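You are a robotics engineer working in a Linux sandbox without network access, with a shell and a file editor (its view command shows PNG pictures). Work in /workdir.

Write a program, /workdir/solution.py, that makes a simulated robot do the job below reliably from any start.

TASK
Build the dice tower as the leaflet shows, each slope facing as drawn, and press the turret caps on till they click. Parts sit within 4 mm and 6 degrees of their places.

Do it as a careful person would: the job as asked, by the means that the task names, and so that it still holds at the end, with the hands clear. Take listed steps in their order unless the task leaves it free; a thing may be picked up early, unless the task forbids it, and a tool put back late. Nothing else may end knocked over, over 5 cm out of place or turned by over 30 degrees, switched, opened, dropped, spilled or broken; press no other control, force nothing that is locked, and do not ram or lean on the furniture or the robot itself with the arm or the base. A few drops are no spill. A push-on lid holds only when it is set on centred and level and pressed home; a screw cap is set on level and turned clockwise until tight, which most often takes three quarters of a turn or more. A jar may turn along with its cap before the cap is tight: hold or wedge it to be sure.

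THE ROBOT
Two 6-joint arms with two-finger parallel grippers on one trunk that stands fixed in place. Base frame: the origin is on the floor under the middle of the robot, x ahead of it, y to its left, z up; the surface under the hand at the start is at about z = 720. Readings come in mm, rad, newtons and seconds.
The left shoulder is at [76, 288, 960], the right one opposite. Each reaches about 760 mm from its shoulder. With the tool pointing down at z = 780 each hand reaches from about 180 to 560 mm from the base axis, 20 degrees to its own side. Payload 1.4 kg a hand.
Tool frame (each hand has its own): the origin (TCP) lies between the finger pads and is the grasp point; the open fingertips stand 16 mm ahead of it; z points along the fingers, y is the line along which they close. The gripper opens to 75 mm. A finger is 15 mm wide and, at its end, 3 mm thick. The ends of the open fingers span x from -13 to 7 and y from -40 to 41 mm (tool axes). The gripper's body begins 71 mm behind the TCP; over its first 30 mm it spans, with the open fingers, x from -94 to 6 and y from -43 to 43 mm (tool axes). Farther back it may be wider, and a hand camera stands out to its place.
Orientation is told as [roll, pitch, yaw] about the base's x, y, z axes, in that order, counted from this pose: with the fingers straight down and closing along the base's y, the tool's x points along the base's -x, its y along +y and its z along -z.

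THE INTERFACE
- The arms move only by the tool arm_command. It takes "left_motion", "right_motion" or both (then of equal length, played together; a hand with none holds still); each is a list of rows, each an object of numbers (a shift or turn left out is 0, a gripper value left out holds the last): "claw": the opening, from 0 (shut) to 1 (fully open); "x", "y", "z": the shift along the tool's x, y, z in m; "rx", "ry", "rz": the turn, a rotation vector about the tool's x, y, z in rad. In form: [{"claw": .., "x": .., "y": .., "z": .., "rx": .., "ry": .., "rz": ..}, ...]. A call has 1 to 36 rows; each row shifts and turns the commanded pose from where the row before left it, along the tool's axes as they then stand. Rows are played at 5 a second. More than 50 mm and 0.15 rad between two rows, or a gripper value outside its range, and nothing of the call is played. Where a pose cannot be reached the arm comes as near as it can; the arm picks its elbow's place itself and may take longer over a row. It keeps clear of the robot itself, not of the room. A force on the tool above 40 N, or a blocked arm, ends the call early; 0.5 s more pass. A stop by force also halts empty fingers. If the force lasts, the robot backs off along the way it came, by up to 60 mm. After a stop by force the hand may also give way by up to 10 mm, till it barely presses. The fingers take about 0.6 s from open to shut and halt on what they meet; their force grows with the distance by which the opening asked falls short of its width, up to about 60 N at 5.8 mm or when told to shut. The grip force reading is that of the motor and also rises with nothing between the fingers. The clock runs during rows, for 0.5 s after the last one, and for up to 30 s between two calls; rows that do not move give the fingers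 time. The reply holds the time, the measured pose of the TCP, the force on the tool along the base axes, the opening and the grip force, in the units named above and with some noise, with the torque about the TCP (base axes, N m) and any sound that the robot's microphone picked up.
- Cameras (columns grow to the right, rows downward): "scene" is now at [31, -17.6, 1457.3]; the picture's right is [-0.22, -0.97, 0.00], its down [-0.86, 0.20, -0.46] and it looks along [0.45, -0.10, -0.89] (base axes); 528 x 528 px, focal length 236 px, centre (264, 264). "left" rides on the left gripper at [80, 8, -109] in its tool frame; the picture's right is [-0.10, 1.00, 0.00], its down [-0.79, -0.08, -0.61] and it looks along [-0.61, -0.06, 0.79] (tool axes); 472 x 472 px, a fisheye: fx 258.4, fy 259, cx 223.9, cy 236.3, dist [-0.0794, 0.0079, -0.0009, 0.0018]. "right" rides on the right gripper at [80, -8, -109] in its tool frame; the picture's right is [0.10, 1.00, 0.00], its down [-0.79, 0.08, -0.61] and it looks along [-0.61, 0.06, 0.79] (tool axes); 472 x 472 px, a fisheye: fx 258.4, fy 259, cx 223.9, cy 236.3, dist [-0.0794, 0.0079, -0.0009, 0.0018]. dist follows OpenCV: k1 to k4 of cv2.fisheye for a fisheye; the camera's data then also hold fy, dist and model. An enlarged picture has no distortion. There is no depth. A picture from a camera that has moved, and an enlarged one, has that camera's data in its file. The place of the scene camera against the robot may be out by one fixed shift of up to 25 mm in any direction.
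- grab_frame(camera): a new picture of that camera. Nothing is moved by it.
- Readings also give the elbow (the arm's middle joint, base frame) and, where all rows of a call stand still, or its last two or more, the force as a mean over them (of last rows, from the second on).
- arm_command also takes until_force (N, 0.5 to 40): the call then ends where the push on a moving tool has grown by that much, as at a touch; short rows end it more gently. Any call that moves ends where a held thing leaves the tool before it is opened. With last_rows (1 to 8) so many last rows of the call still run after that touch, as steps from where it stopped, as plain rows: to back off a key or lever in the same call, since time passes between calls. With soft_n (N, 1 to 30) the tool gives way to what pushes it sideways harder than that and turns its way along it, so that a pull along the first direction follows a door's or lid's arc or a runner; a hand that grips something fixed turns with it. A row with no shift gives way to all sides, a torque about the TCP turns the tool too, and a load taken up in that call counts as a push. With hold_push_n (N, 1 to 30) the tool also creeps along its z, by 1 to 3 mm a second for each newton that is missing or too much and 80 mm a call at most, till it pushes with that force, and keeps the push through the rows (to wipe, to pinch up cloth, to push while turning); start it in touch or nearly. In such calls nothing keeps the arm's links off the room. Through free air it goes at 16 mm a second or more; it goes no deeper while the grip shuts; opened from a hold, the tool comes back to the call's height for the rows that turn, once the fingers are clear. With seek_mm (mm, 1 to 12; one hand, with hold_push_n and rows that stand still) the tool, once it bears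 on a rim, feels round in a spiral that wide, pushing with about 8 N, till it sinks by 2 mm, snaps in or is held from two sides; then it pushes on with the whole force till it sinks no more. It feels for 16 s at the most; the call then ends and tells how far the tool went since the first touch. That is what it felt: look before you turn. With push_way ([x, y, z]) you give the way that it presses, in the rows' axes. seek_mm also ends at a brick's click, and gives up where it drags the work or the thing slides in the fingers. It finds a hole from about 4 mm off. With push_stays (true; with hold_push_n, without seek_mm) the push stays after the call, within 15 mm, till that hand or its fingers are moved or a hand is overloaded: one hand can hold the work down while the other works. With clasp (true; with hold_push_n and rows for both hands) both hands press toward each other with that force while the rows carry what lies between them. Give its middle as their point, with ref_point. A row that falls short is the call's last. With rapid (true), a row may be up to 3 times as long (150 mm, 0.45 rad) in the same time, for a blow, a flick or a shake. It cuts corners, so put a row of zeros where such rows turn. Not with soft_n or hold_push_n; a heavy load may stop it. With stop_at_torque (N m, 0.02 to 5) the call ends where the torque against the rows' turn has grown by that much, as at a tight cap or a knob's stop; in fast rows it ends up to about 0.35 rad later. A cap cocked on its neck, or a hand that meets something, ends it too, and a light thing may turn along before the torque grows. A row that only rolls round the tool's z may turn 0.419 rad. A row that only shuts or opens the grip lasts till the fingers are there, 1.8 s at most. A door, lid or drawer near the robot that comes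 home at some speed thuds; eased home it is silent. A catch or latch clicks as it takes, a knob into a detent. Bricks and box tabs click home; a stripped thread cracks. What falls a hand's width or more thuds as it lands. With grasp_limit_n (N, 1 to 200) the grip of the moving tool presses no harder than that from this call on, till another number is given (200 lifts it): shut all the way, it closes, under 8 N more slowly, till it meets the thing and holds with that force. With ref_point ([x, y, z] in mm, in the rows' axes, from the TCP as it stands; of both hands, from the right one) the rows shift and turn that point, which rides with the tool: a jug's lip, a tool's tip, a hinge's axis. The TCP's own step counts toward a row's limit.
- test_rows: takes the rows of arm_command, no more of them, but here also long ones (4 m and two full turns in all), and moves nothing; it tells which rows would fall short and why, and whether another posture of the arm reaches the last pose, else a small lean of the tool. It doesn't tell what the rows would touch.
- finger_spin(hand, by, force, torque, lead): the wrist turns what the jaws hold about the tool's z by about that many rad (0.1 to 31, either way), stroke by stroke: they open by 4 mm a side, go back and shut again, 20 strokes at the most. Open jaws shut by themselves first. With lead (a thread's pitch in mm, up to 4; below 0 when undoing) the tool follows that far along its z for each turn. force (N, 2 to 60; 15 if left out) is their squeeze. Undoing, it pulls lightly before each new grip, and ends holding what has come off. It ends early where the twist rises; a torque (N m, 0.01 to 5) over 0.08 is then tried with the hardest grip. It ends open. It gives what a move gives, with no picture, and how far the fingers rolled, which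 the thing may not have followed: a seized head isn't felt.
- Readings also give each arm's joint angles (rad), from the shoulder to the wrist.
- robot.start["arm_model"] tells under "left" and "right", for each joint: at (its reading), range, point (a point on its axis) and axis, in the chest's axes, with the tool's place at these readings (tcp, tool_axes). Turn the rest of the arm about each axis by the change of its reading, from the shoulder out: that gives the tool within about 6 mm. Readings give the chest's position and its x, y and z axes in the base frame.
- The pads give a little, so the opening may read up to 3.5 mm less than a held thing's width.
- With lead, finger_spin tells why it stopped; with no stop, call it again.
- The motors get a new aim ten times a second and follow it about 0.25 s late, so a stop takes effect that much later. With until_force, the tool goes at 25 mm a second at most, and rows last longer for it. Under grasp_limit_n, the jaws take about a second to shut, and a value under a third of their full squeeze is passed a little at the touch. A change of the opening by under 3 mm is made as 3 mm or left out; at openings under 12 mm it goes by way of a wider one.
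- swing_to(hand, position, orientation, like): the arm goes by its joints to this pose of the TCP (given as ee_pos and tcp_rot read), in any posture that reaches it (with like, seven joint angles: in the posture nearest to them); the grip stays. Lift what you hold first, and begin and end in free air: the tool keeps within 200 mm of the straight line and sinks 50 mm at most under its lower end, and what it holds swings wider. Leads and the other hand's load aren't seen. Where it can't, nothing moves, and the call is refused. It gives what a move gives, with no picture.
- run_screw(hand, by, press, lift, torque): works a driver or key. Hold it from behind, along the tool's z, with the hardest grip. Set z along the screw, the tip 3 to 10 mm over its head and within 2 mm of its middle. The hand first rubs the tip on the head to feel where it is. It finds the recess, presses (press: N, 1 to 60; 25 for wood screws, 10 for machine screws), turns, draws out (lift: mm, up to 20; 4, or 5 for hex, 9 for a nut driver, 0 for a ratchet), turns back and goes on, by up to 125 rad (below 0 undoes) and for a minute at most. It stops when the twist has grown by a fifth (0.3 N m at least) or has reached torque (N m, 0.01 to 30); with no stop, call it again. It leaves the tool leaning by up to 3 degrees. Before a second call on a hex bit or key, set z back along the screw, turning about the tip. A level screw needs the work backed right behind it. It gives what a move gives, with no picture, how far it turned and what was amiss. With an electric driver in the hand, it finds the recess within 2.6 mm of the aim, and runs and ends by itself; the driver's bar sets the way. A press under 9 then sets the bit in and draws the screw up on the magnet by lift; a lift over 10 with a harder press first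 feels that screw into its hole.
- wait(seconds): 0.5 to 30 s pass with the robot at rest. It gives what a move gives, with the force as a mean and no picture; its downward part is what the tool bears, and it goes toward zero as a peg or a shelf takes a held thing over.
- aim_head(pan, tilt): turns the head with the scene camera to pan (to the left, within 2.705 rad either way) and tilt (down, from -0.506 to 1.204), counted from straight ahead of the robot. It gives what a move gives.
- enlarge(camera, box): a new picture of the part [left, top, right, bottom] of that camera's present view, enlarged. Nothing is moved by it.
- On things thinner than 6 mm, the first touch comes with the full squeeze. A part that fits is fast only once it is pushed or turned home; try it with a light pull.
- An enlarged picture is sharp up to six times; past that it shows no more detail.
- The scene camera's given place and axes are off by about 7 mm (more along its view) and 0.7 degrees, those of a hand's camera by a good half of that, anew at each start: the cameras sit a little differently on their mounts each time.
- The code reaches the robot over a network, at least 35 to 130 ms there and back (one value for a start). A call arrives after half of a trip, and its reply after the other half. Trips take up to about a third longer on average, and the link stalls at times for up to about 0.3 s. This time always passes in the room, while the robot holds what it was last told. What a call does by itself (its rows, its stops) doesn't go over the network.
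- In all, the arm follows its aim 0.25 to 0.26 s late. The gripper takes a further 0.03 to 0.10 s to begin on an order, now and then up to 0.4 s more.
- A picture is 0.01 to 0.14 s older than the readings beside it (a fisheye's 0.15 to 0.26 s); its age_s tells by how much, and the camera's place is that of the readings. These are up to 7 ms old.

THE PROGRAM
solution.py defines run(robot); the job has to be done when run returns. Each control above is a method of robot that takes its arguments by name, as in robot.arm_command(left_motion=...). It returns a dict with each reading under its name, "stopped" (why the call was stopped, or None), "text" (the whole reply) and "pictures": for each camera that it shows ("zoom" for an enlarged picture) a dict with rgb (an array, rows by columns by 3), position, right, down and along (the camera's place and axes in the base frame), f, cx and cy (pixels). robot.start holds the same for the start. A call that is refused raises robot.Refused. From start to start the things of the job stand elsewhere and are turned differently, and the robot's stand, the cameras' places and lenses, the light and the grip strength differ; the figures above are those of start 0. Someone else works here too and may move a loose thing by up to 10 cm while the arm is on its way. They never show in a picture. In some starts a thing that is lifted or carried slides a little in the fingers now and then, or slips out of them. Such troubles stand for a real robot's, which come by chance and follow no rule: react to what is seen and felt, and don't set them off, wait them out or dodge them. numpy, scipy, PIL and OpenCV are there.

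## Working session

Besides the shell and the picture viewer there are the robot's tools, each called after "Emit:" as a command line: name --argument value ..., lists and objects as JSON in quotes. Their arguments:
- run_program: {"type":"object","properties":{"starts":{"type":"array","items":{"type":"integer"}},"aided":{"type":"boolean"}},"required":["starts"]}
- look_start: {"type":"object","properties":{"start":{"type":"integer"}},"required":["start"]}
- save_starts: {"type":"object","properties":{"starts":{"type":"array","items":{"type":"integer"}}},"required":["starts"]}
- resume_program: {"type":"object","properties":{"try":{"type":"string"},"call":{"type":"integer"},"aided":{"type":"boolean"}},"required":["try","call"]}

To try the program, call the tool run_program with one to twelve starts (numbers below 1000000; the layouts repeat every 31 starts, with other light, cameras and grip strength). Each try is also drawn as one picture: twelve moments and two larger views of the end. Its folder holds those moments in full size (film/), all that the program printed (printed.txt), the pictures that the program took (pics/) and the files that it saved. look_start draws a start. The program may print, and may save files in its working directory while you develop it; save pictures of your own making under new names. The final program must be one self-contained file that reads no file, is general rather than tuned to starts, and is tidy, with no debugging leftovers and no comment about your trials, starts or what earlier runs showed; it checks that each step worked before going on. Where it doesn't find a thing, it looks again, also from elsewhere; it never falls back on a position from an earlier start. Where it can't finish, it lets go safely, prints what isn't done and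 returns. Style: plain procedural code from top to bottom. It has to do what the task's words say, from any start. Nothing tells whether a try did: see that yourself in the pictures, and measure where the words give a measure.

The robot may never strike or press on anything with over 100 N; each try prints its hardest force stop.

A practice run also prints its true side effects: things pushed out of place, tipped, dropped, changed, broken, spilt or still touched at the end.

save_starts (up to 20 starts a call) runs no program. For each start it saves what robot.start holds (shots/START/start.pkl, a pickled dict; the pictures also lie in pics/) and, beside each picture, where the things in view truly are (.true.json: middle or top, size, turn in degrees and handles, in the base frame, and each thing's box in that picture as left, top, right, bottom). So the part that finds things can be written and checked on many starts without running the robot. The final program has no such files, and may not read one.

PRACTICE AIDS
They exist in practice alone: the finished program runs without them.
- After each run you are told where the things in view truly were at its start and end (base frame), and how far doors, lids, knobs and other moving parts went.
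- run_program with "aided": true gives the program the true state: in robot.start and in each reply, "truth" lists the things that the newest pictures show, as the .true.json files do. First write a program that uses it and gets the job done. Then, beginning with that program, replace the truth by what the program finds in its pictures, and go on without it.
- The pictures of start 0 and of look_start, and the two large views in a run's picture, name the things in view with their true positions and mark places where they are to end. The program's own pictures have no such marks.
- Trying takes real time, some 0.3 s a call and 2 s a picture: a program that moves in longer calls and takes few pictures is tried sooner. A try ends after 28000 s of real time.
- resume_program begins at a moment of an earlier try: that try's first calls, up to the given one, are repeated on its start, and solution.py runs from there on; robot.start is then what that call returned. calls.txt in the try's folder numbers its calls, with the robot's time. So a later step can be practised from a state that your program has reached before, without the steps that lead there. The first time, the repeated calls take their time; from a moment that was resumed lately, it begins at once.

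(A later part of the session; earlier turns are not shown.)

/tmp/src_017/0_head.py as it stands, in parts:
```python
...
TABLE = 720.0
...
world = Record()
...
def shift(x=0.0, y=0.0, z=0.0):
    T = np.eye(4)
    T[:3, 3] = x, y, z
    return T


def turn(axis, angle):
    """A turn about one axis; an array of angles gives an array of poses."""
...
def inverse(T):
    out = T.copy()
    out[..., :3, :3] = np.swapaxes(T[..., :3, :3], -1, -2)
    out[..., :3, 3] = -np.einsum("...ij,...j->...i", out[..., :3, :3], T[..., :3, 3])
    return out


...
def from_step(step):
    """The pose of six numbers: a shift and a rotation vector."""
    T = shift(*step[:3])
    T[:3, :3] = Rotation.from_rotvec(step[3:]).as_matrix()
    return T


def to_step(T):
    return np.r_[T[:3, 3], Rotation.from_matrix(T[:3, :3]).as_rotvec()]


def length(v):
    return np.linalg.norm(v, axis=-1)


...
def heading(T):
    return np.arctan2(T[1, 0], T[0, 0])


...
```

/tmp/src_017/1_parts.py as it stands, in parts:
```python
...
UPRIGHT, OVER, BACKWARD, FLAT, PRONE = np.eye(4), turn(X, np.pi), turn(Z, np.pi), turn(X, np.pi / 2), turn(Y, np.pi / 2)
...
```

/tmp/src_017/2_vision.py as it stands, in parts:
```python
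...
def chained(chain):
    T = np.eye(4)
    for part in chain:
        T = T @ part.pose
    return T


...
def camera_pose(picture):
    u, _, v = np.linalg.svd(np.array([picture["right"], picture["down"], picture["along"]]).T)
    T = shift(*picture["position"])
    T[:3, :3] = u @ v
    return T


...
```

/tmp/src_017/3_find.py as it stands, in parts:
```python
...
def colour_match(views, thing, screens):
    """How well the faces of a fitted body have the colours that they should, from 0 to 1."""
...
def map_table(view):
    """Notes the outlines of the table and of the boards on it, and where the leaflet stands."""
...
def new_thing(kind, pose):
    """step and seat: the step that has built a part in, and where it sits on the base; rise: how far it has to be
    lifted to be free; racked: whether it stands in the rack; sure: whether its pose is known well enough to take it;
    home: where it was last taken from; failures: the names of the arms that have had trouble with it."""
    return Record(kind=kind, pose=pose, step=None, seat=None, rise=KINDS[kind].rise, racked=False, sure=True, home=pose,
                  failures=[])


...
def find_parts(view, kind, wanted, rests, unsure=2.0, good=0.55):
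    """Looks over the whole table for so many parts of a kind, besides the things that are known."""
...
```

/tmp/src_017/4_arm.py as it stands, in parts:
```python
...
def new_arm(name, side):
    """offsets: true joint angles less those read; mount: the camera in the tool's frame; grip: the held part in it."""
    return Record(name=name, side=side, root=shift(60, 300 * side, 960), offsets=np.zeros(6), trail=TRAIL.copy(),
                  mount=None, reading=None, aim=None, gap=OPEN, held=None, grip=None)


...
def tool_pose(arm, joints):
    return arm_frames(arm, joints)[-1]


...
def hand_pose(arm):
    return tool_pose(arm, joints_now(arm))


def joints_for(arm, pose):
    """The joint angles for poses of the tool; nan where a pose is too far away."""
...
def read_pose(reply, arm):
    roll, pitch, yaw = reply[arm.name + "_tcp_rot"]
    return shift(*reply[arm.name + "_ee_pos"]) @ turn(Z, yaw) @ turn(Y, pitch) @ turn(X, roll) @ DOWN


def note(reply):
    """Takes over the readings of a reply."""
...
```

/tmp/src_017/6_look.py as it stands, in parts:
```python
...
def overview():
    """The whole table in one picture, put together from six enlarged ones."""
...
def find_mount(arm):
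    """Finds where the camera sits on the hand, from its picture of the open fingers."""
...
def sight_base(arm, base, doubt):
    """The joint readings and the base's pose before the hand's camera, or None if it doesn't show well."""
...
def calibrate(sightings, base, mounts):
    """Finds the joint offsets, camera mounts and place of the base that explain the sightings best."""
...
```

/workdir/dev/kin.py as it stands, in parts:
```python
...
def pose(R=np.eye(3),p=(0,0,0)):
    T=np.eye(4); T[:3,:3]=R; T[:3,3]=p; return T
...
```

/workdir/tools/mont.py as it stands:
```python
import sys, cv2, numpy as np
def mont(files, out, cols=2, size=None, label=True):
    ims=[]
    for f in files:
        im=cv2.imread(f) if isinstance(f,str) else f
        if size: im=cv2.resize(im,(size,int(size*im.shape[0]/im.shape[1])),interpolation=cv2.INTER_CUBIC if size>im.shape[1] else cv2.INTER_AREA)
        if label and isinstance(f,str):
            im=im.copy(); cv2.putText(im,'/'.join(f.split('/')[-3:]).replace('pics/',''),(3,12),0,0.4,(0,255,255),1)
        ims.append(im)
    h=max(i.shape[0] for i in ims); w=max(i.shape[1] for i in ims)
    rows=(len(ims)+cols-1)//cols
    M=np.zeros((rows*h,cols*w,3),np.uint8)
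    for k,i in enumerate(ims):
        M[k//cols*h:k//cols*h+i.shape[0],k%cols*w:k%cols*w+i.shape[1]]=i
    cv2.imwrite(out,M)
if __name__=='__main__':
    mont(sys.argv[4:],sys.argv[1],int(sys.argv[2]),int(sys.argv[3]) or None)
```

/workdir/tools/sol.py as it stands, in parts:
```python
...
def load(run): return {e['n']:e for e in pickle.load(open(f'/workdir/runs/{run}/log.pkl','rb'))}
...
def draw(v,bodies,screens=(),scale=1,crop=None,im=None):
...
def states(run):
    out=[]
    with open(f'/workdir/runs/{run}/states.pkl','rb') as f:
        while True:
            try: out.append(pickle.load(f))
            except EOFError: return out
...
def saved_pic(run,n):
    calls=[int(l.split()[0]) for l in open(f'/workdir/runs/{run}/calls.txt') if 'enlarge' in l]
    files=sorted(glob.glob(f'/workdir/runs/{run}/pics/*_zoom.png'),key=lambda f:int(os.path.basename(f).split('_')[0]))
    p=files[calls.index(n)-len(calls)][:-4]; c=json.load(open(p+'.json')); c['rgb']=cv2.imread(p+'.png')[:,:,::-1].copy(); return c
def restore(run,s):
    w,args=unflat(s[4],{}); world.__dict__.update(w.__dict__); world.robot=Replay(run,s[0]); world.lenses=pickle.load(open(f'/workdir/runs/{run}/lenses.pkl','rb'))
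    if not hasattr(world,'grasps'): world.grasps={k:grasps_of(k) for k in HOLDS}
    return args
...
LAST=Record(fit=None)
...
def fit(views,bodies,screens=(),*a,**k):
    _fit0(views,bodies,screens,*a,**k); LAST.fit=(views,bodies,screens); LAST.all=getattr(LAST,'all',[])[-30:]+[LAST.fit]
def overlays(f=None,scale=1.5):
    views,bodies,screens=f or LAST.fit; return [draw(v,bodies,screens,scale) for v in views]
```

```bash
cd /workdir && tools/show 016_start2 104 116 150; echo; tools/show 016_start3 190 202 150; echo;  tools/show 016_start3 250 263 150; echo; tools/show 016_start4 66 78 150; echo; tools/show 016_start4 172 184 150;  echo; tools/show 016_start8 126 137 150
```

```text
 104 228.2 take left ramp@[457 322 720 -85 0] grasp[-20 0 26 58] T[455 346 753 30]
 105 229.6 = set_fingers 75.0 -> 75.0
 107 237.0 = look_at_part True q 0.91 [-2.9 -2.5 -1.5][0.0 0.5 -0.2] tilt 0.5 vs truth [-11.0 4.5 -1.5]
 108 239.2 = line_up 0.65 in 1
 110 241.8 = look_at_part True q 0.84 [-0.0 -0.3 -0.3][-0.2 -0.1 -0.0] tilt 0.5 vs truth [-11.1 4.3 -1.8]
 111 243.5 = line_up 0.97 in 1
 112 245.0 = set_fingers 0.0 -> 57.3
 113 247.0 !! {'stopped': 'stopped in row 8 (left hand): the held thing left the tool; the commanded pose is now the measured one', 'stopped in row 8 
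 114 247.8 RAISE take Trouble('the left arm was stopped: stopped in row 8 (left hand): the held thing left the tool; the commanded pose is now the mea
 114 247.8 back_off left
 115 247.8 = look_at_part False q 0.16 [0.0 0.0 0.0][0.0 0.0 0.0] tilt 1.2 vs truth [-1.2 -19.3 56.7]
 116 249.6 = set_fingers 13.0 -> 13.0

 190 420.5 = set_fingers 75.0 -> 74.9
 192 426.0 = look_at_part True q 0.90 [-2.8 0.3 -1.1][-0.6 0.5 0.3] tilt 0.8 vs truth [12.8 -4.3 -1.1]
 193 428.2 = line_up 2.27 in 1
 195 430.9 = look_at_part True q 0.77 [0.2 0.2 -0.4][0.2 -0.1 -0.1] tilt 0.6 vs truth [12.9 -4.2 -1.5]
 196 432.8 = line_up 0.55 in 1
 197 434.4 = set_fingers 0.0 -> 57.4
 199 437.0 = look_at_part True q 0.77 [0.2 -0.1 -0.3][-0.0 0.0 0.1] tilt 0.7 vs truth [12.5 -3.9 -0.4]
 199 437.0 set_down left place[559 216 720 -86] T[559 218 754 10]
 200 440.7 !! {'stopped': 'stopped in row 11 (left hand): the held thing left the tool; the commanded pose is now the measured one', 'stopped in row 1
 201 441.5 RAISE set_down Trouble('the left arm was stopped: stopped in row 11 (left hand): the held thing left the tool; the commanded pose is now th
 201 441.5 back_off left
 202 441.5 = look_at_part False q 0.13 [0.0 0.0 0.0][0.0 0.0 0.0] tilt 1.0 vs truth [60.8 -78.6 56.2]

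 251 535.4 = look_at_part True q 0.83 [-5.7 2.8 1.4][0.1 0.9 -0.1] tilt 7.6 vs truth [3.1 -3.4 2.0]
 251 535.4 = line_up 2.00 in 0
 253 539.0 = look_at_part True q 0.76 [0.2 0.5 0.2][-0.1 0.0 0.2] tilt 7.7 vs truth [3.3 -2.7 2.2]
 257 545.9 = line_up 1.23 in 4
 258 547.5 = set_fingers 0.0 -> 17.5
 260 550.8 = look_at_part True q 0.79 [0.9 -1.3 0.8][0.6 -0.5 -0.2] tilt 6.6 vs truth [4.2 -4.5 4.2]
 260 550.8 build_in right place[438 -33 728 -13] T[437 -35 865 20]
 261 553.4 !! {'stopped': 'stopped in row 8 (right hand): the held thing left the tool; the commanded pose is now the measured one', 'heard': 'thud', 
 262 554.3 RAISE build_in Trouble('the right arm was stopped: stopped in row 8 (right hand): the held thing left the tool; the commanded pose is now t
 262 554.3 back_off left
 262 554.3 back_off right
 263 554.3 = look_at_part False q 0.21 [0.0 0.0 0.0][0.0 0.0 0.0] tilt 11.7 vs truth [84.8 138.5 196.2]

 74 178.0 = line_up 2.25 in 12
 75 179.6 = set_fingers 0.0 -> 9.8
 76 181.6 !! {'stopped': 'stopped in row 7 (left hand): the held thing left the tool; the commanded pose is now the measured one', 'stopped in row 7 (
 77 182.4 RAISE take Trouble('the left arm was stopped: stopped in row 7 (left hand): the held thing left the tool; the commanded pose is now the meas
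 77 182.4 back_off left
 78 182.4 = look_at_part False q 0.24 [0.0 0.0 0.0][0.0 0.0 0.0] tilt 5.4 vs truth [20.6 11.6 93.0]

 172 357.5 take right ramp@[250 22 720 92 0] grasp[20 0 26 58] T[249 42 754 0]
 173 359.3 = set_fingers 75.0 -> 75.0
 176 369.2 = look_at_part True q 0.81 [-1.7 0.9 0.8][0.4 -0.0 0.3] tilt 0.4 vs truth [0.5 8.3 0.8]
 177 371.5 = line_up 1.88 in 1
 179 374.1 = look_at_part True q 0.80 [-0.1 0.4 -0.4][0.1 0.2 0.0] tilt 0.5 vs truth [0.5 8.7 0.4]
 180 376.0 = line_up 0.39 in 1
 181 377.6 = set_fingers 0.0 -> 57.2
 182 379.8 !! {'stopped': 'stopped in row 9 (right hand): the held thing left the tool; the commanded pose is now the measured one', 'stopped in row 9
 183 380.5 RAISE take Trouble('the right arm was stopped: stopped in row 9 (right hand): the held thing left the tool; the commanded pose is now the m
 183 380.5 back_off left
 184 382.1 = set_fingers 27.8 -> 27.8
 184 382.1 back_off right

 130 278.1 = line_up 0.94 in 6
 132 279.8 = look_at_part True q 0.79 [-0.0 -0.2 0.1][-0.0 -0.0 -0.0] tilt 0.3 vs truth [5.0 -1.7 1.4]
 133 281.6 = line_up 1.16 in 1
 134 283.1 = set_fingers 0.0 -> 9.8
 135 285.3 !! {'stopped': 'stopped in row 9 (left hand): the held thing left the tool; the commanded pose is now the measured one', 'stopped in row 9 
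 136 286.1 RAISE take Trouble('the left arm was stopped: stopped in row 9 (left hand): the held thing left the tool; the commanded pose is now the mea
 136 286.1 back_off left
 137 286.1 = look_at_part False q 0.37 [0.0 0.0 0.0][0.0 0.0 0.0] tilt 8.6 vs truth [10.0 -29.8 110.1]
```

```bash
cd /workdir && cat tools/rp.py; grep -h -A0 "find_in_fingers" runs/017_start1[134]/trace.txt | awk '$1>300' | sed 's/  */ /g' | cut -c1-100 | head -30
```

```text
"""rp.py run:n ... : replays the look whose result line in trace.txt has call number n"""
from sol import *
ims=[]
for item in sys.argv[1:]:
    run,n=item.split(':'); s=[s for s in states(run) if s[0]<int(n) and s[2].startswith('look')][-1]; args=restore(run,s); LAST.all=[]
    try: r=globals()[s[2]](*args)
    except Trouble as e: r=e
    print(item,s[2],r,[[(round(b.agree,2),int(b.count)) for b in f[1]] for f in LAST.all]); ims+=overlays(max(LAST.all,key=lambda f:f[1][-1].agree))
mont(ims,'/workdir/v/a.png',3 if len(ims)!=4 else 2,640)
 324 622.5 = find_in_fingers True q 0.86 grip [6.6 -52.1 28.5 -0.1 -160.2 -0.2] vs truth [-7.4 -5.0 
 326 629.0 = find_in_fingers True q 0.80 grip [6.7 -52.0 28.3 -0.1 -160.0 -0.1] vs truth [-8.0 -3.4 
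 358 692.1 = find_in_fingers True q 0.72 grip [8.2 -0.2 17.6 -162.5 0.1 77.2] vs truth [-7.4 -3.0 0.
 360 699.1 = find_in_fingers True q 0.71 grip [8.0 0.1 18.0 162.2 0.4 -76.8] vs truth [-9.6 -5.5 -0.
 387 752.9 = find_in_fingers True q 0.74 grip [4.2 -0.2 21.6 -145.7 -84.0 24.8] vs truth [-4.4 4.7 8
 389 757.2 = find_in_fingers True q 0.71 grip [4.3 -0.1 21.2 -146.1 -84.3 24.6] vs truth [-7.9 -6.7 
 430 835.0 = find_in_fingers True q 0.40 grip [8.5 0.0 8.0 116.0 0.4 -137.4] vs truth [-74.1 -178.1 
 432 839.1 = find_in_fingers True q 0.30 grip [8.4 0.0 8.0 115.9 0.3 -137.5] vs truth [-186.4 -34.9 
 451 876.0 = find_in_fingers True q 0.76 grip [6.4 0.2 16.2 161.7 0.3 -78.3] vs truth [-183.2 -35.0 
 453 882.5 = find_in_fingers True q 0.72 grip [6.5 -0.1 16.2 -161.8 0.0 78.8] vs truth [-100.9 -127.
 476 924.9 = find_in_fingers True q 0.79 grip [3.9 -0.1 21.5 148.2 -85.5 -20.2] vs truth [-102.0 -12
 478 931.4 = find_in_fingers True q 0.72 grip [3.8 -0.1 21.4 149.1 -86.2 -18.6] vs truth [-97.7 14.3
 515 1004.2 = find_in_fingers True q 0.49 grip [7.8 -0.1 5.7 89.3 0.3 -156.2] vs truth [-4.9 -1.6 1.
 517 1010.2 = find_in_fingers True q 0.71 grip [7.8 -0.1 5.7 89.3 0.1 -156.2] vs truth [-7.1 -3.1 -0
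 535 1045.4 = find_in_fingers True q 0.75 grip [6.1 0.0 14.5 -161.6 0.1 78.9] vs truth [-8.1 -4.1 2.
 537 1052.8 = find_in_fingers True q 0.76 grip [6.1 0.0 14.5 -161.4 0.1 79.2] vs truth [-9.6 -4.5 -0
 567 1111.8 = find_in_fingers True q 0.75 grip [4.4 -0.2 20.2 -165.3 -44.2 32.1] vs truth [-7.5 -0.9
 569 1118.7 = find_in_fingers True q 0.77 grip [4.3 -0.2 20.0 -166.0 -44.3 28.9] vs truth [-9.3 -6.1
 381 706.5 = find_in_fingers True q 0.80 grip [12.7 0.1 29.5 -0.4 -150.2 -0.5] vs truth [-6.7 -2.6 3
 393 736.0 = find_in_fingers True q 0.80 grip [12.8 0.2 29.6 -0.4 -150.2 -0.5] vs truth [-5.1 -1.9 3
 543 961.1 = find_in_fingers True q 0.83 grip [3.4 51.9 27.8 -121.5 -122.5 11.5] vs truth [-5.1 -6.9
 545 966.5 = find_in_fingers True q 0.79 grip [3.6 51.8 27.6 -121.7 -122.5 11.6] vs truth [-7.3 -2.3
 646 1173.3 = find_in_fingers True q 0.34 grip [-6.5 0.2 19.1 -0.5 135.0 1.3] vs truth [-6.8 -2.8 5.
 649 1183.4 = find_in_fingers True q 0.72 grip [-6.2 0.1 18.8 -0.6 135.8 0.9] vs truth [-9.8 -3.4 5.
 695 1271.3 = find_in_fingers True q 0.45 grip [-6.8 -0.3 16.0 0.1 140.5 -0.2] vs truth [273.6 68.1 
 697 1279.3 = find_in_fingers True q 0.46 grip [-6.6 -0.2 16.1 0.2 142.0 -0.4] vs truth [87.4 81.7 4
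 725 1328.8 = find_in_fingers True q 0.48 grip [3.8 -0.1 19.5 -80.5 -139.8 15.9] vs truth [91.1 82.3
 727 1333.2 = find_in_fingers True q 0.70 grip [3.5 -0.2 19.7 -81.2 -140.9 14.6] vs truth [42.2 -152
 772 1416.8 = find_in_fingers True q 0.76 grip [-8.0 -0.2 12.0 0.4 98.2 -0.4] vs truth [45.5 268.4 4
 774 1419.1 = find_in_fingers True q 0.71 grip [-7.8 -0.3 12.0 0.3 98.7 -0.4] vs truth [62.6 296.8 4
```

```bash
cd /workdir/tools && cat > rp2.py <<'E'
"""rp2.py run:n ... : replays any kept state just before call n, shows the best fit cropped"""
from sol import *
ims=[]
for item in sys.argv[1:]:
    run,n=item.split(':'); s=[s for s in states(run) if s[0]<int(n) and s[2].startswith(('look','find_in'))][-1]; args=restore(run,s); LAST.all=[]
    try: r=globals()[s[2]](*args)
    except Trouble as e: r=e
    print(item,s[2],r,[[(round(b.agree,2),int(b.count)) for b in f[1]] for f in LAST.all])
    views,bodies,screens=max(LAST.all,key=lambda f:f[1][-1].agree)
    print('  colour',colour_match(views,bodies[-1],screens))
    ims+=[draw(views[0],bodies,screens,2.5,crop=50)]
mont(ims,'/workdir/v/a.png',3,420)
E
grep -h "look_at_part" ../runs/017_start14/trace.txt | awk '$1>630 && $1<730' | sed 's/  */ /g' | cut -c1-80 | head -5; python3 rp2.py 017_start13:430 017_start13:515 017_start14:646 017_start14:695 017_start14:725 017_start14:690
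```

```text
 633 1162.3 = look_at_part True q 0.73 [0.8 -0.0 -1.0][-0.5 1.4 0.0] tilt 2.7 vs
 670 1232.4 = look_at_part True q 0.74 [-2.5 0.9 1.5][0.6 0.1 -2.0] tilt 89.4 vs
 672 1235.0 = look_at_part True q 0.68 [-1.4 -0.7 -1.7][0.3 0.0 0.2] tilt 89.1 v
 686 1261.9 = look_at_part True q 0.73 [-0.6 1.7 0.8][1.4 2.6 -0.0] tilt 0.3 vs 
 691 1284.3 = look_at_part True q 0.77 [6.7 4.2 2.9][1.4 0.9 0.0] tilt 1.7 vs tr
017_start13:430 look_at_work ([<sol.Record object at 0x7f2ffef314f0>, <sol.Record object at 0x7f2ffef31700>, <sol.Record object at 0x7f2ffef31910>], np.float64(0.898)) [[(np.float64(0.86), 1182), (np.float64(0.96), 842), (np.float64(0.95), 314), (np.float64(0.96), 451), (np.float64(0.87), 163), (np.float64(0.9), 500)]]
  colour 0.77532893
017_start13:515 look_at_work ([<sol.Record object at 0x7f2ffe720680>, <sol.Record object at 0x7f2ffe7210d0>, <sol.Record object at 0x7f2ffe721910>], np.float64(0.8993576017130621)) [[(np.float64(0.86), 1224), (np.float64(0.97), 882), (np.float64(0.94), 335), (np.float64(0.95), 451), (np.float64(0.87), 173), (np.float64(0.9), 467)]]
  colour 0.775308
017_start14:646 look_at_work ([<sol.Record object at 0x7f2fff16e150>, <sol.Record object at 0x7f2fff16e780>, <sol.Record object at 0x7f2fff16f960>], np.float64(0.8975903614457831)) [[(np.float64(0.85), 930), (np.float64(0.96), 781), (np.float64(0.87), 695), (np.float64(0.83), 292), (np.float64(0.85), 176), (np.float64(0.97), 307), (np.float64(0.8), 2048), (np.float64(0.9), 166)]]
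  colour 0.8141446
017_start14:695 look_at_part True [[(np.float64(0.78), 106)]]
  colour 0.92277783
017_start14:725 look_at_work ([<sol.Record object at 0x7f2fff16efc0>, <sol.Record object at 0x7f2fff16fac0>, <sol.Record object at 0x7f2fff16fcd0>], np.float64(0.8299319727891157)) [[(np.float64(0.83), 957), (np.float64(0.97), 440), (np.float64(0.87), 972), (np.float64(0.91), 98), (np.float64(0.93), 1296), (np.float64(0.96), 94), (np.float64(0.8), 1302), (np.float64(0.83), 157), (np.float64(0.83), 147)]]
  colour 0.85268277
017_start14:690 look_at_part True [[(np.float64(0.76), 94)]]
  colour 0.8791785
```

View /workdir/v/a.png

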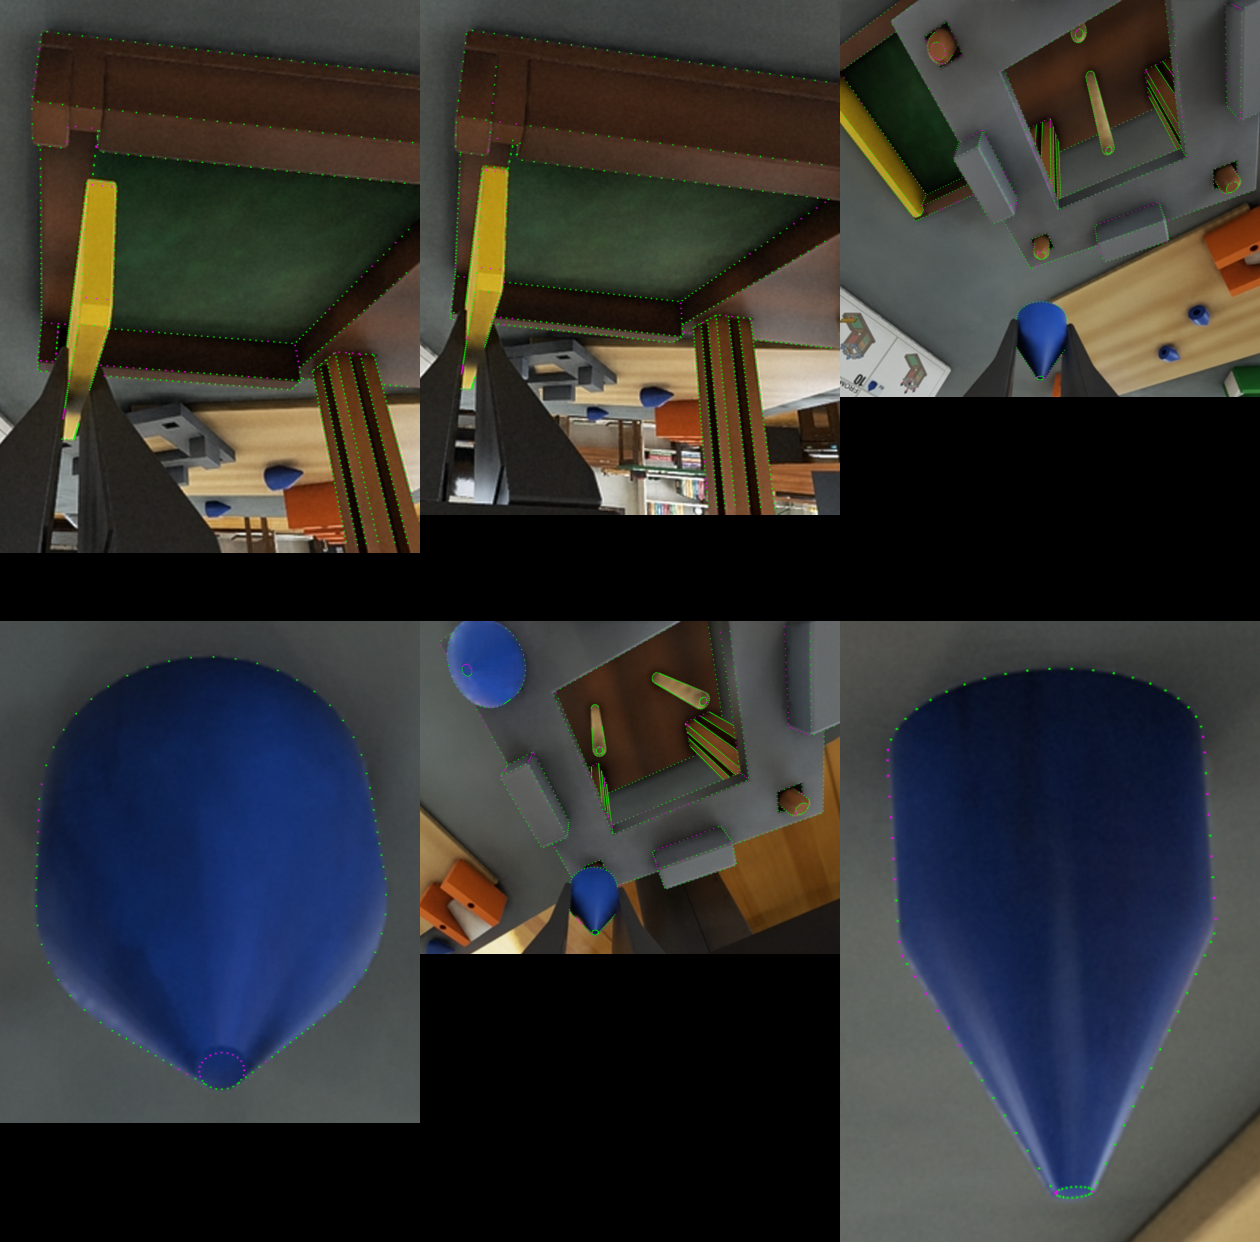

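```bash
cd /workdir && tools/show 017_start15 0 70 130 | grep -v "^ *[0-9]* [0-9.]* !!" | head -50; tools/show 017_start16 0 60 130 | grep -v "!!" | head -30; grep -h calibrate_arms runs/017_*/trace.txt | sed 's/  */ /g' | cut -c1-120
```

```text
 2 2.5 first_survey 1.00 
 17 27.2 = sight_base True
 19 32.3 = sight_base True
 21 39.4 = sight_base True
 23 46.3 = sight_base True
 25 50.2 = sight_base True
 27 54.3 = sight_base True
 30 66.5 = sight_base True
 32 70.6 = sight_base True
 34 74.0 = sight_base True
 36 77.0 = sight_base True
 38 82.4 = sight_base True
 40 89.3 = sight_base True
 40 89.3 RAISE calibrate_arms Trouble('the sightings of the base do not agree') 
 40 89.3 first_survey 0.92 
 54 114.0 = sight_base True
 56 120.1 = sight_base True
 58 127.0 = sight_base True
 60 132.0 = sight_base True
 62 135.3 = sight_base True
 64 138.3 = sight_base True
 67 150.1 = sight_base True
 69 155.9 = sight_base True
 2 2.5 first_survey 1.00 
 17 32.4 = sight_base True
 19 39.7 = sight_base True
 21 44.8 = sight_base False
 23 48.4 = sight_base False
 25 52.7 = sight_base False
 27 60.9 = sight_base False
 29 67.7 = sight_base False
 31 73.1 = sight_base False
 33 80.5 = sight_base False
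 36 89.8 = sight_base False
 37 97.4 RAISE calibrate_arms Trouble("the left hand's camera does not find the base") 
 37 97.4 first_survey 0.92 
 51 119.0 = sight_base True
 53 125.5 = sight_base True
 55 128.6 = sight_base True
 57 133.9 = sight_base True
 59 138.8 = sight_base True
 41 102.5 = calibrate_arms [-7 23 -18 66 -44 18] [-8 6 -4 44 -24 -36]
 41 105.1 = calibrate_arms [1 7 -1 30 19 12] [-5 11 -8 63 45 55]
 44 117.8 = calibrate_arms [31 2 3 47 41 -13] [8 2 5 7 18 -8]
 43 109.0 = calibrate_arms [-19 3 3 10 -24 0] [-14 -4 13 37 10 2]
 39 97.9 RAISE calibrate_arms Trouble('the sightings of the base do not agree') 
 78 205.1 = calibrate_arms [3 9 2 49 22 4] [-4 11 1 70 23 -6]
 40 89.3 RAISE calibrate_arms Trouble('the sightings of the base do not agree') 
 77 172.9 RAISE calibrate_arms Trouble('the sightings of the base do not agree') 
 97 217.3 RAISE calibrate_arms Trouble('the sightings of the base do not agree') 
 134 311.5 RAISE calibrate_arms Trouble('the sightings of the base do not agree') 
 37 97.4 RAISE calibrate_arms Trouble("the left hand's camera does not find the base") 
 75 190.7 = calibrate_arms [8 9 -7 -49 12 23] [-11 1 -5 -42 -9 49]
 41 96.0 = calibrate_arms [-22 3 -4 -4 -22 91] [-7 0 1 18 14 -10]
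 43 101.3 = calibrate_arms [3 9 -8 9 -30 19] [-2 2 -7 -10 -13 45]
 42 101.7 = calibrate_arms [-4 7 0 6 11 57] [-21 -1 6 25 -27 -12]
```

```bash
cd /workdir/tools && cat > cal.py <<'E'
"""cal.py RUN: replays the first survey's calibration from the saved readings and pictures"""
from sol import *
import sol
run=sys.argv[1]
R=[r for r in pickle.load(open(f'/workdir/runs/{run}/readings.pkl','rb')) if r[1]!='truth']
calls={int(l.split()[0]):l.split()[3] for l in open(f'/workdir/runs/{run}/calls.txt') if l[0].isdigit()}
lenses=pickle.load(open(f'/workdir/runs/{run}/lenses.pkl','rb'))
class Rob:
    n=0; Refused=KeyError
    def enlarge(s,**k):
        s.n=min(n for n in calls if n>s.n and calls[n]=='enlarge')
        r=[r for r in R if r[0]<s.n][-1][2]; note({**r,'text':''})
        return {'pictures':{'zoom':saved_pic(run,s.n)}}
def sync():
    n=min(n for n in calls if n>rob.n and calls[n]=='enlarge'); r=[r for r in R if r[0]<n][-1][2]; note({**r,'text':''})
rob=Rob(); world.robot=rob; world.lenses=lenses; world.dice=np.random.default_rng(0); world.arms=[new_arm('left',1),new_arm('right',-1)]
world.things,world.mirages,world.boards,world.clicks=[new_thing('mast',shift(0,0,TABLE))],[],[],0
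note({**R[0][2],'text':''})
for a in world.arms: a.mount=inverse(hand_pose(a))@camera_pose(lenses[a.name])
f=sorted(glob.glob(f'/workdir/runs/{run}/pics/*_scene.json'),key=lambda f:int(os.path.basename(f).split('_')[0]))
print([os.path.basename(x) for x in f]); world.head=camera_pose(json.load(open(f[1] if len(f)>1 and f[0].split('/')[-1].startswith('000') else f[0])))
view=overview(); map_table(view)
base,rack=[p for k in ('base','full_rack') for p in find_parts(view,k,1,[UPRIGHT],12)]; world.things+=[base,rack]
for a in world.arms: sync(); m=a.mount; find_mount(a); print(a.name,'mount',to_step(inverse(m)@a.mount)*[1,1,1,57,57,57])
mounts,S,ims=[a.mount for a in world.arms],[],[]
for k in range(int(sys.argv[2])):
    sync(); n=min(n for n in calls if n>rob.n and calls[n]=='enlarge'); 
    arm=min(world.arms,key=lambda a:length(hand_pose(a)[:3,3]+0*a.side-np.array(saved_pic(run,n)['position'])))
    s=sight_base(arm,base,3 if not any(x[0] is arm for x in S) else 1.5); b=LAST.fit[1][0]; ims+=overlays()
    print(n,arm.name,'agree %.2f/%d'%(b.agree,b.count),'moved',to_step(inverse(base.pose)@chained(b.chain))*[1,1,1,57,57,57],arm.reading)
    if s:
        S.append(s)
        try: calibrate(S,base,mounts)
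        except Trouble as e: print(e)
about=shift(50,0,30)
for arm,reading,seen in S: print(arm.name,to_step(inverse(base.pose@about)@tool_pose(arm,reading+arm.offsets)@arm.mount@seen@about)/(0.7,0.7,0.7,.003,.003,.003))
print([a.offsets*1e3 for a in world.arms]); mont(ims,'/workdir/v/a.png',4,320)
E
python3 cal.py 017_start15 12; python3 cal.py 017_start16 6
```

```text
['000_scene.json', '009_scene.json', '058_scene.json', '104_scene.json', '127_scene.json']
left mount [ 2.85  0.17  3.82  0.11  0.16 -0.09]
right mount [ 0.41 -0.92 -5.61  0.05  0.43 -0.16]
17 left agree 0.91/954 moved [ 0.84  1.47  4.25  2.05 -0.58  0.48] [-0.14  0.5   1.51  0.57  0.67  0.33]
19 left agree 0.87/1031 moved [-1.36 -0.59  1.87  0.9  -0.38  0.36] [-0.89  0.91  0.68  1.1  -0.55 -0.67]
21 left agree 0.92/943 moved [-5.71 -3.4  -3.27 -0.54  0.68 -0.01] [-0.18  0.89  0.65  1.25  0.62  1.87]
23 left agree 0.92/1010 moved [ 1.38  0.82  5.84  0.74 -0.42  0.32] [-0.89  0.42  1.66  0.36 -0.53 -0.7 ]
25 left agree 0.87/862 moved [-0.92  0.52  1.48  0.4  -0.16  0.25] [-0.47  0.16  1.99  0.15  0.18  0.3 ]
27 left agree 0.87/888 moved [-0.03  2.31  2.06  0.42 -0.06  0.16] [-0.33  0.87  0.8   0.89  0.41 -0.33]
30 right agree 0.88/1013 moved [-7.25 20.79  6.28  1.13  0.82 -1.98] [-0.01  0.64  1.13  1.03 -0.62 -0.35]
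32 right agree 0.91/1026 moved [-2.84 -0.39  3.46 -0.36  0.8  -0.37] [ 0.56  0.08  2.05  0.23  0.16 -0.25]
34 right agree 0.90/1053 moved [-1.14  1.49  3.22  0.14  0.28  0.05] [ 0.65  0.9   0.59  1.23  0.32 -0.01]
36 right agree 0.89/1043 moved [ 2.49  2.34 -0.87 -0.13 -0.06 -0.25] [0.61 0.44 1.3  0.87 0.25 0.17]
38 right agree 0.89/1002 moved [ 1.52  1.07  0.03 -0.08  0.19  0.01] [ 0.2   0.42  1.57  0.61 -0.42 -1.37]
40 right agree 0.87/1057 moved [ 1.52  9.02  2.06  0.13  0.19 -0.53] [ 0.24  0.87  0.58  1.26 -0.23  0.66]
the sightings of the base do not agree
left [ 4.46 -0.18 -1.49  0.22 -0.13 -1.56]
left [-2.24 -3.05 -2.74 -2.73  0.62  0.06]
left [ 0.11  0.66 -1.13 -0.69 -0.16 -1.4 ]
left [ 0.55 -0.48  4.44  0.72 -1.07  0.77]
left [-1.23  0.36  0.7   1.17 -0.75  0.99]
left [-0.04  1.65  1.65  1.28 -0.21  0.43]
right [ 0.3  -2.15 -2.15  0.59 -0.68  1.74]
right [-2.63 -1.13 -0.51 -0.66 -0.31  0.45]
right [-0.67 -1.74  0.84  0.08  0.57  0.58]
right [ 1.79  0.97 -1.08 -0.81 -0.39 -0.81]
right [-0.56  1.15  0.15 -0.01  1.33  0.24]
right [ 1.59  9.02  2.22 -0.01  0.59 -2.21]
[array([ -3.16,  -2.52,  14.18,  30.27, -10.44,  12.75]), array([ -1.48,   7.19,  -3.04,  48.45, -13.71, -43.56])]
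['000_scene.json', '009_scene.json', '053_scene.json']
left mount [-2.87 -6.11  0.88  0.16 -0.02  0.22]
right mount [ 0.54 -2.71 -5.34  0.11 -0.13 -0.1 ]
17 left agree 0.90/948 moved [ -3.58 -18.49  -9.73  -2.5   -1.13   0.06] [-0.35  0.48  1.54  0.7   0.73  0.84]
19 left agree 0.90/1042 moved [-6.33 -0.6   9.83  0.25  0.47 -0.06] [-1.11  0.89  0.76  1.27 -0.56 -1.69]
21 left agree 0.54/934 moved [-40.87  11.87  17.27  -1.75   0.98  -0.49] [-1.08  0.07  2.09  0.29 -0.35 -0.23]
23 left agree 0.37/877 moved [ 5.09 11.6   8.26  2.32 -0.86 -1.15] [-0.72  0.77  0.84  1.16  0.2   0.29]
25 left agree 0.39/955 moved [-4.97 14.15 14.25 -1.89  0.28 -2.68] [-0.55 -0.02  2.19  0.31  0.41  1.35]
27 left agree 0.49/1024 moved [-28.45  16.11  20.77   1.02   1.23  -1.75] [-1.09  0.49  1.47  0.77 -0.51 -1.53]
left [ 0.15  0.3  -1.65  1.2  -0.94  0.03]
left [-0.15 -0.29  1.34 -0.35 -0.97 -0.07]
[array([  7.53,  36.05, -54.19, -26.41,  11.52,  31.83]), array([ 0.,  0., -0.,  0., -0., -0.])]
```

View /workdir/v/a.png

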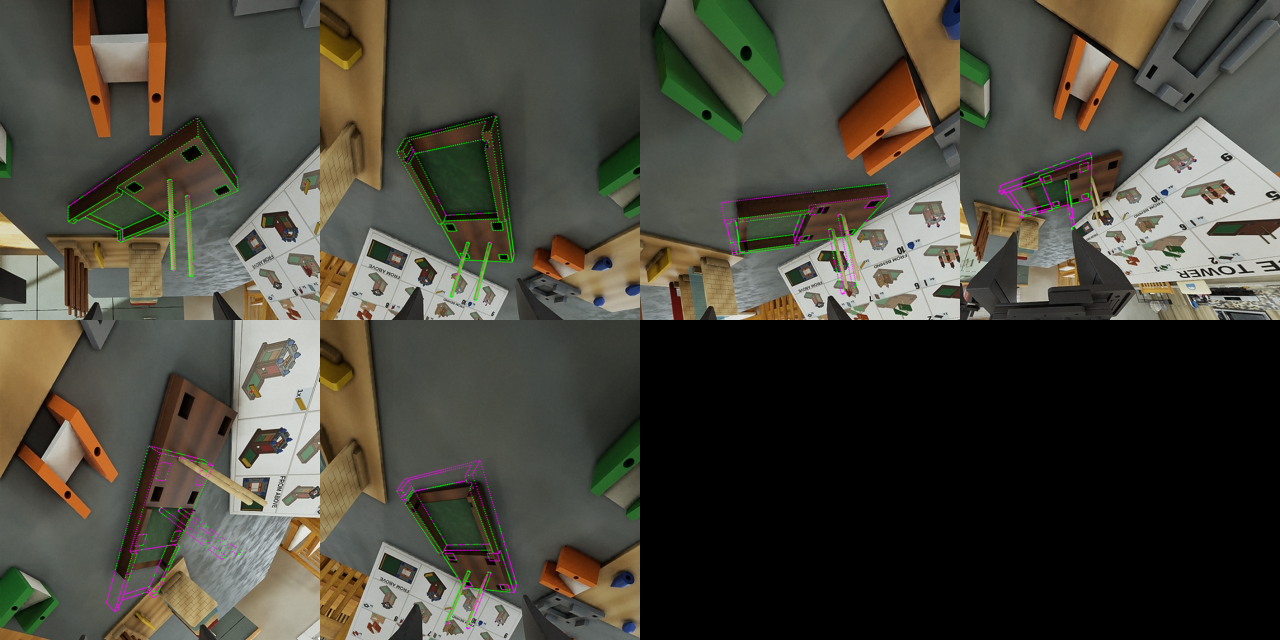

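```bash
cd /workdir/tools && python3 - <<'E'
import pickle,numpy as np
for st in (15,16,14):
    R=pickle.load(open(f'/workdir/runs/017_start{st}/readings.pkl','rb')); last=None
    for n,name,t,_ in R:
        if name=='truth' and n<140:
            for x in t:
                if x.get('name')=='dice tower base':
                    c=(tuple(np.round(x['centre'])),round(x['yaw']))
                    if c!=last: print(st,n,c); last=c
E
python3 cal.py 017_start14 12 | tail -14;  python3 cal.py 017_start13 12 | tail -13
```

```text
15 1 ((np.float64(625.0), np.float64(-60.0), np.float64(792.0)), -123)
16 1 ((np.float64(469.0), np.float64(-145.0), np.float64(792.0)), -135)
16 20 ((np.float64(534.0), np.float64(-125.0), np.float64(792.0)), -139)
16 95 ((np.float64(544.0), np.float64(-116.0), np.float64(821.0)), -139)
16 97 ((np.float64(556.0), np.float64(-95.0), np.float64(833.0)), -135)
16 98 ((np.float64(549.0), np.float64(-107.0), np.float64(806.0)), -137)
16 99 ((np.float64(549.0), np.float64(-108.0), np.float64(805.0)), -136)
16 100 ((np.float64(547.0), np.float64(-110.0), np.float64(803.0)), -136)
16 101 ((np.float64(547.0), np.float64(-110.0), np.float64(802.0)), -136)
16 103 ((np.float64(546.0), np.float64(-110.0), np.float64(801.0)), -137)
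16 104 ((np.float64(544.0), np.float64(-110.0), np.float64(798.0)), -137)
16 106 ((np.float64(544.0), np.float64(-110.0), np.float64(799.0)), -138)
16 107 ((np.float64(544.0), np.float64(-109.0), np.float64(798.0)), -138)
16 108 ((np.float64(544.0), np.float64(-110.0), np.float64(798.0)), -138)
16 109 ((np.float64(544.0), np.float64(-110.0), np.float64(799.0)), -138)
16 110 ((np.float64(543.0), np.float64(-112.0), np.float64(797.0)), -137)
16 111 ((np.float64(541.0), np.float64(-114.0), np.float64(793.0)), -137)
16 112 ((np.float64(541.0), np.float64(-114.0), np.float64(792.0)), -137)
16 114 ((np.float64(541.0), np.float64(-114.0), np.float64(792.0)), -138)
16 137 ((np.float64(541.0), np.float64(-114.0), np.float64(793.0)), -137)
16 138 ((np.float64(538.0), np.float64(-116.0), np.float64(842.0)), -138)
16 139 ((np.float64(539.0), np.float64(-116.0), np.float64(842.0)), -138)
14 1 ((np.float64(556.0), np.float64(-45.0), np.float64(792.0)), 42)
14 119 ((np.float64(553.0), np.float64(-47.0), np.float64(835.0)), 42)
14 121 ((np.float64(454.0), np.float64(-98.0), np.float64(839.0)), -12)
14 123 ((np.float64(453.0), np.float64(-98.0), np.float64(799.0)), -12)
14 124 ((np.float64(456.0), np.float64(-96.0), np.float64(795.0)), -12)
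14 126 ((np.float64(457.0), np.float64(-96.0), np.float64(792.0)), -12)
the sightings of the base do not agree
44 right agree 0.00/0 moved [0. 0. 0. 0. 0. 0.] [-0.89  0.29  1.41  1.22 -0.02  0.01]
left [-1.71  0.71 -2.88 -0.22 -1.07 -1.37]
left [-2.89  0.63  1.07  0.32  2.74 -0.88]
left [3.1  0.81 2.17 0.89 2.31 3.48]
left [ 1.99 -0.13 -0.36 -2.73  2.74 -0.66]
left [ 0.11 -2.16  0.33  0.35  0.04  0.58]
left [-0.06 -0.22 -0.66  0.66  1.37 -0.34]
right [-0.93  1.85 -2.21  0.85  0.69  1.57]
right [-1.85  1.03  0.19  1.9   1.87  0.17]
right [ 0.23 -2.44  2.45  1.32  0.35 -1.71]
right [-0.12  1.2  -0.77  5.25  0.08  0.6 ]
right [  5.91 -10.57   1.08  -2.48  -0.94  -0.1 ]
[array([  2.26,  17.25, -10.54,  54.19,  21.84,  11.3 ]), array([-9.24, 14.12, -3.14, 75.55, 20.4 , -6.86])]
left [-0.65  1.77 -2.15  0.48  0.66 -1.13]
left [-1.37  0.41  2.2   0.92  2.15 -1.35]
left [ 1.22 -1.75 -0.37  0.22  0.55  1.85]
left [ 0.61 -1.1  -0.16 -0.22  0.53  0.18]
left [ 1.35  0.05 -0.4  -1.15  0.76 -0.28]
left [-0.06  0.9   0.12 -0.8   3.32 -1.33]
right [-0.41  0.39 -1.31  0.12  0.93  0.44]
right [ 0.34  0.34  0.53  0.81 -0.77  1.4 ]
right [ 0.16 -1.11  0.51  0.84 -0.74 -0.61]
right [-0.87 -0.55  0.4   0.23 -0.39 -0.17]
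right [ 0.29 -0.29  0.    0.89  0.06  0.46]
right [-0.53  0.81 -0.55  1.51 -2.29  0.74]
[array([-19.2 ,   3.44,   3.41,   9.9 , -23.73,  -0.03]), array([-13.63,  -3.49,  12.64,  37.21,   9.65,   1.48])]
```

```bash
cd /workdir/tools && python3 - <<'E'
import re
s=open('cal.py').read()
s=s.replace("        S.append(s)\n","        S.append(s); prev=[r for r in R if r[0]<n]; now=arm.reading; way=np.zeros(6)\n        for r in prev[::-1]:\n            d=now-joints_for(arm,read_pose(r[2],arm)); way=np.where((way==0)&(np.abs(d)>0.004),np.sign(d),way)\n        W.append(way)\n").replace("mounts,S,ims=[a.mount for a in world.arms],[],[]","mounts,S,ims,W=[a.mount for a in world.arms],[],[],[]")
s+="\npickle.dump(([(a.side,r,x,w) for (a,r,x),w in zip(S,W)],mounts,base.pose),open(f'/tmp/cal_{run}.pkl','wb'))\n"
open('cal.py','w').write(s)
E
for s in 10 11 12 13 14 15 17 18 19; do python3 cal.py 017_start$s $([ $s = 14 ] && echo 11 || echo 12) >/dev/null 2>&1; done
cat > /tmp/an.py <<'E'
import sys; sys.path.insert(0,'/workdir/tools')
from sol import *
arms={1:new_arm('left',1),-1:new_arm('right',-1)}; about=shift(50,0,30)
for f in sorted(glob.glob('/tmp/cal_017*.pkl')):
    S,mounts,first=pickle.load(open(f,'rb'))
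    for play in (1e-6,0.004):
        doubts=np.r_[np.tile([*[0.025]*6,0.7,0.7,1.2,.007,.007,.007,*[play]*6],2),25,25,0.03]
        def mis(x):
            v=x*doubts; own=dict(zip((1,-1),v[:36].reshape(2,18))); m=dict(zip((1,-1),mounts))
            b=shift(*first[:2,3]+v[36:38],TABLE)@turn(Z,heading(first)+v[38])
            e=[to_step(inverse(b@about)@tool_pose(arms[s],r+own[s][:6]-own[s][12:]*w)@m[s]@from_step(own[s][6:12])@seen@about) for s,r,seen,w in S]
            return np.r_[(np.array(e)/(.7,.7,.7,.003,.003,.003)).ravel(),x]
        r=least_squares(mis,np.zeros(39),loss='soft_l1',f_scale=2.0); e=r.fun[:-39]
        print(f[-11:-4],len(S),'rms %.2f max %.1f'%(np.sqrt((e**2).mean()),np.abs(e).max()),(r.x*doubts)[:36].reshape(2,18)[:,12:].ravel().round(4)*1e3 if play>1e-5 else '')
E
python3 /tmp/an.py
```

```text
start10 12 rms 1.17 max 3.8 
start10 12 rms 0.76 max 3.4 [ 0.   3.1  0.3 -2.2 -0.4  4.6  1.1  0.4  2.6 -0.3 -1.  -0.3]
start11 12 rms 0.92 max 2.6 
start11 12 rms 0.76 max 2.6 [ 1.2  1.5  2.5  1.8  0.4  1.6 -1.1  1.9  2.9 -0.1 -0.5 -0.1]
start12 12 rms 0.94 max 2.4 
start12 12 rms 0.83 max 2.0 [ 1.5  0.1  1.   0.9 -0.2  0.9  1.   0.1  0.6  0.6 -0.3  0.5]
start13 12 rms 1.02 max 3.3 
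start13 12 rms 0.91 max 2.5 [ 1.2 -0.6 -1.  -1.5  0.7  0.7  0.6 -1.2 -1.1 -0.2 -1.1 -0.5]
start14 11 rms 2.20 max 10.6 
start14 11 rms 1.40 max 6.6 [ 2.4  2.8  3.6  1.5  0.1  4.2  2.3  5.4  6.  -1.3 -5.8 -0.1]
start15 12 rms 1.77 max 9.0 
start15 12 rms 1.48 max 8.3 [ 1.7  1.4 -2.2  0.1  1.7  0.8  1.5 -3.1 -3.6 -3.2  0.   3.7]
start17 12 rms 0.99 max 2.9 
start17 12 rms 0.54 max 1.3 [ 2.5 -1.4 -1.8 -0.6  0.8  0.7  1.3 -0.6 -1.5  0.4 -0.6  1.4]
start18 12 rms 0.77 max 3.2 
start18 12 rms 0.51 max 1.7 [ 2.3  0.1  1.9  2.1  1.   1.8  1.7 -2.4 -1.6 -0.   0.5  1.1]
start19 12 rms 1.01 max 3.5 
start19 12 rms 0.72 max 2.3 [ 0.9  1.2  3.   3.1 -0.3  3.1  2.3 -0.5 -1.8 -0.3 -0.   0.6]
```

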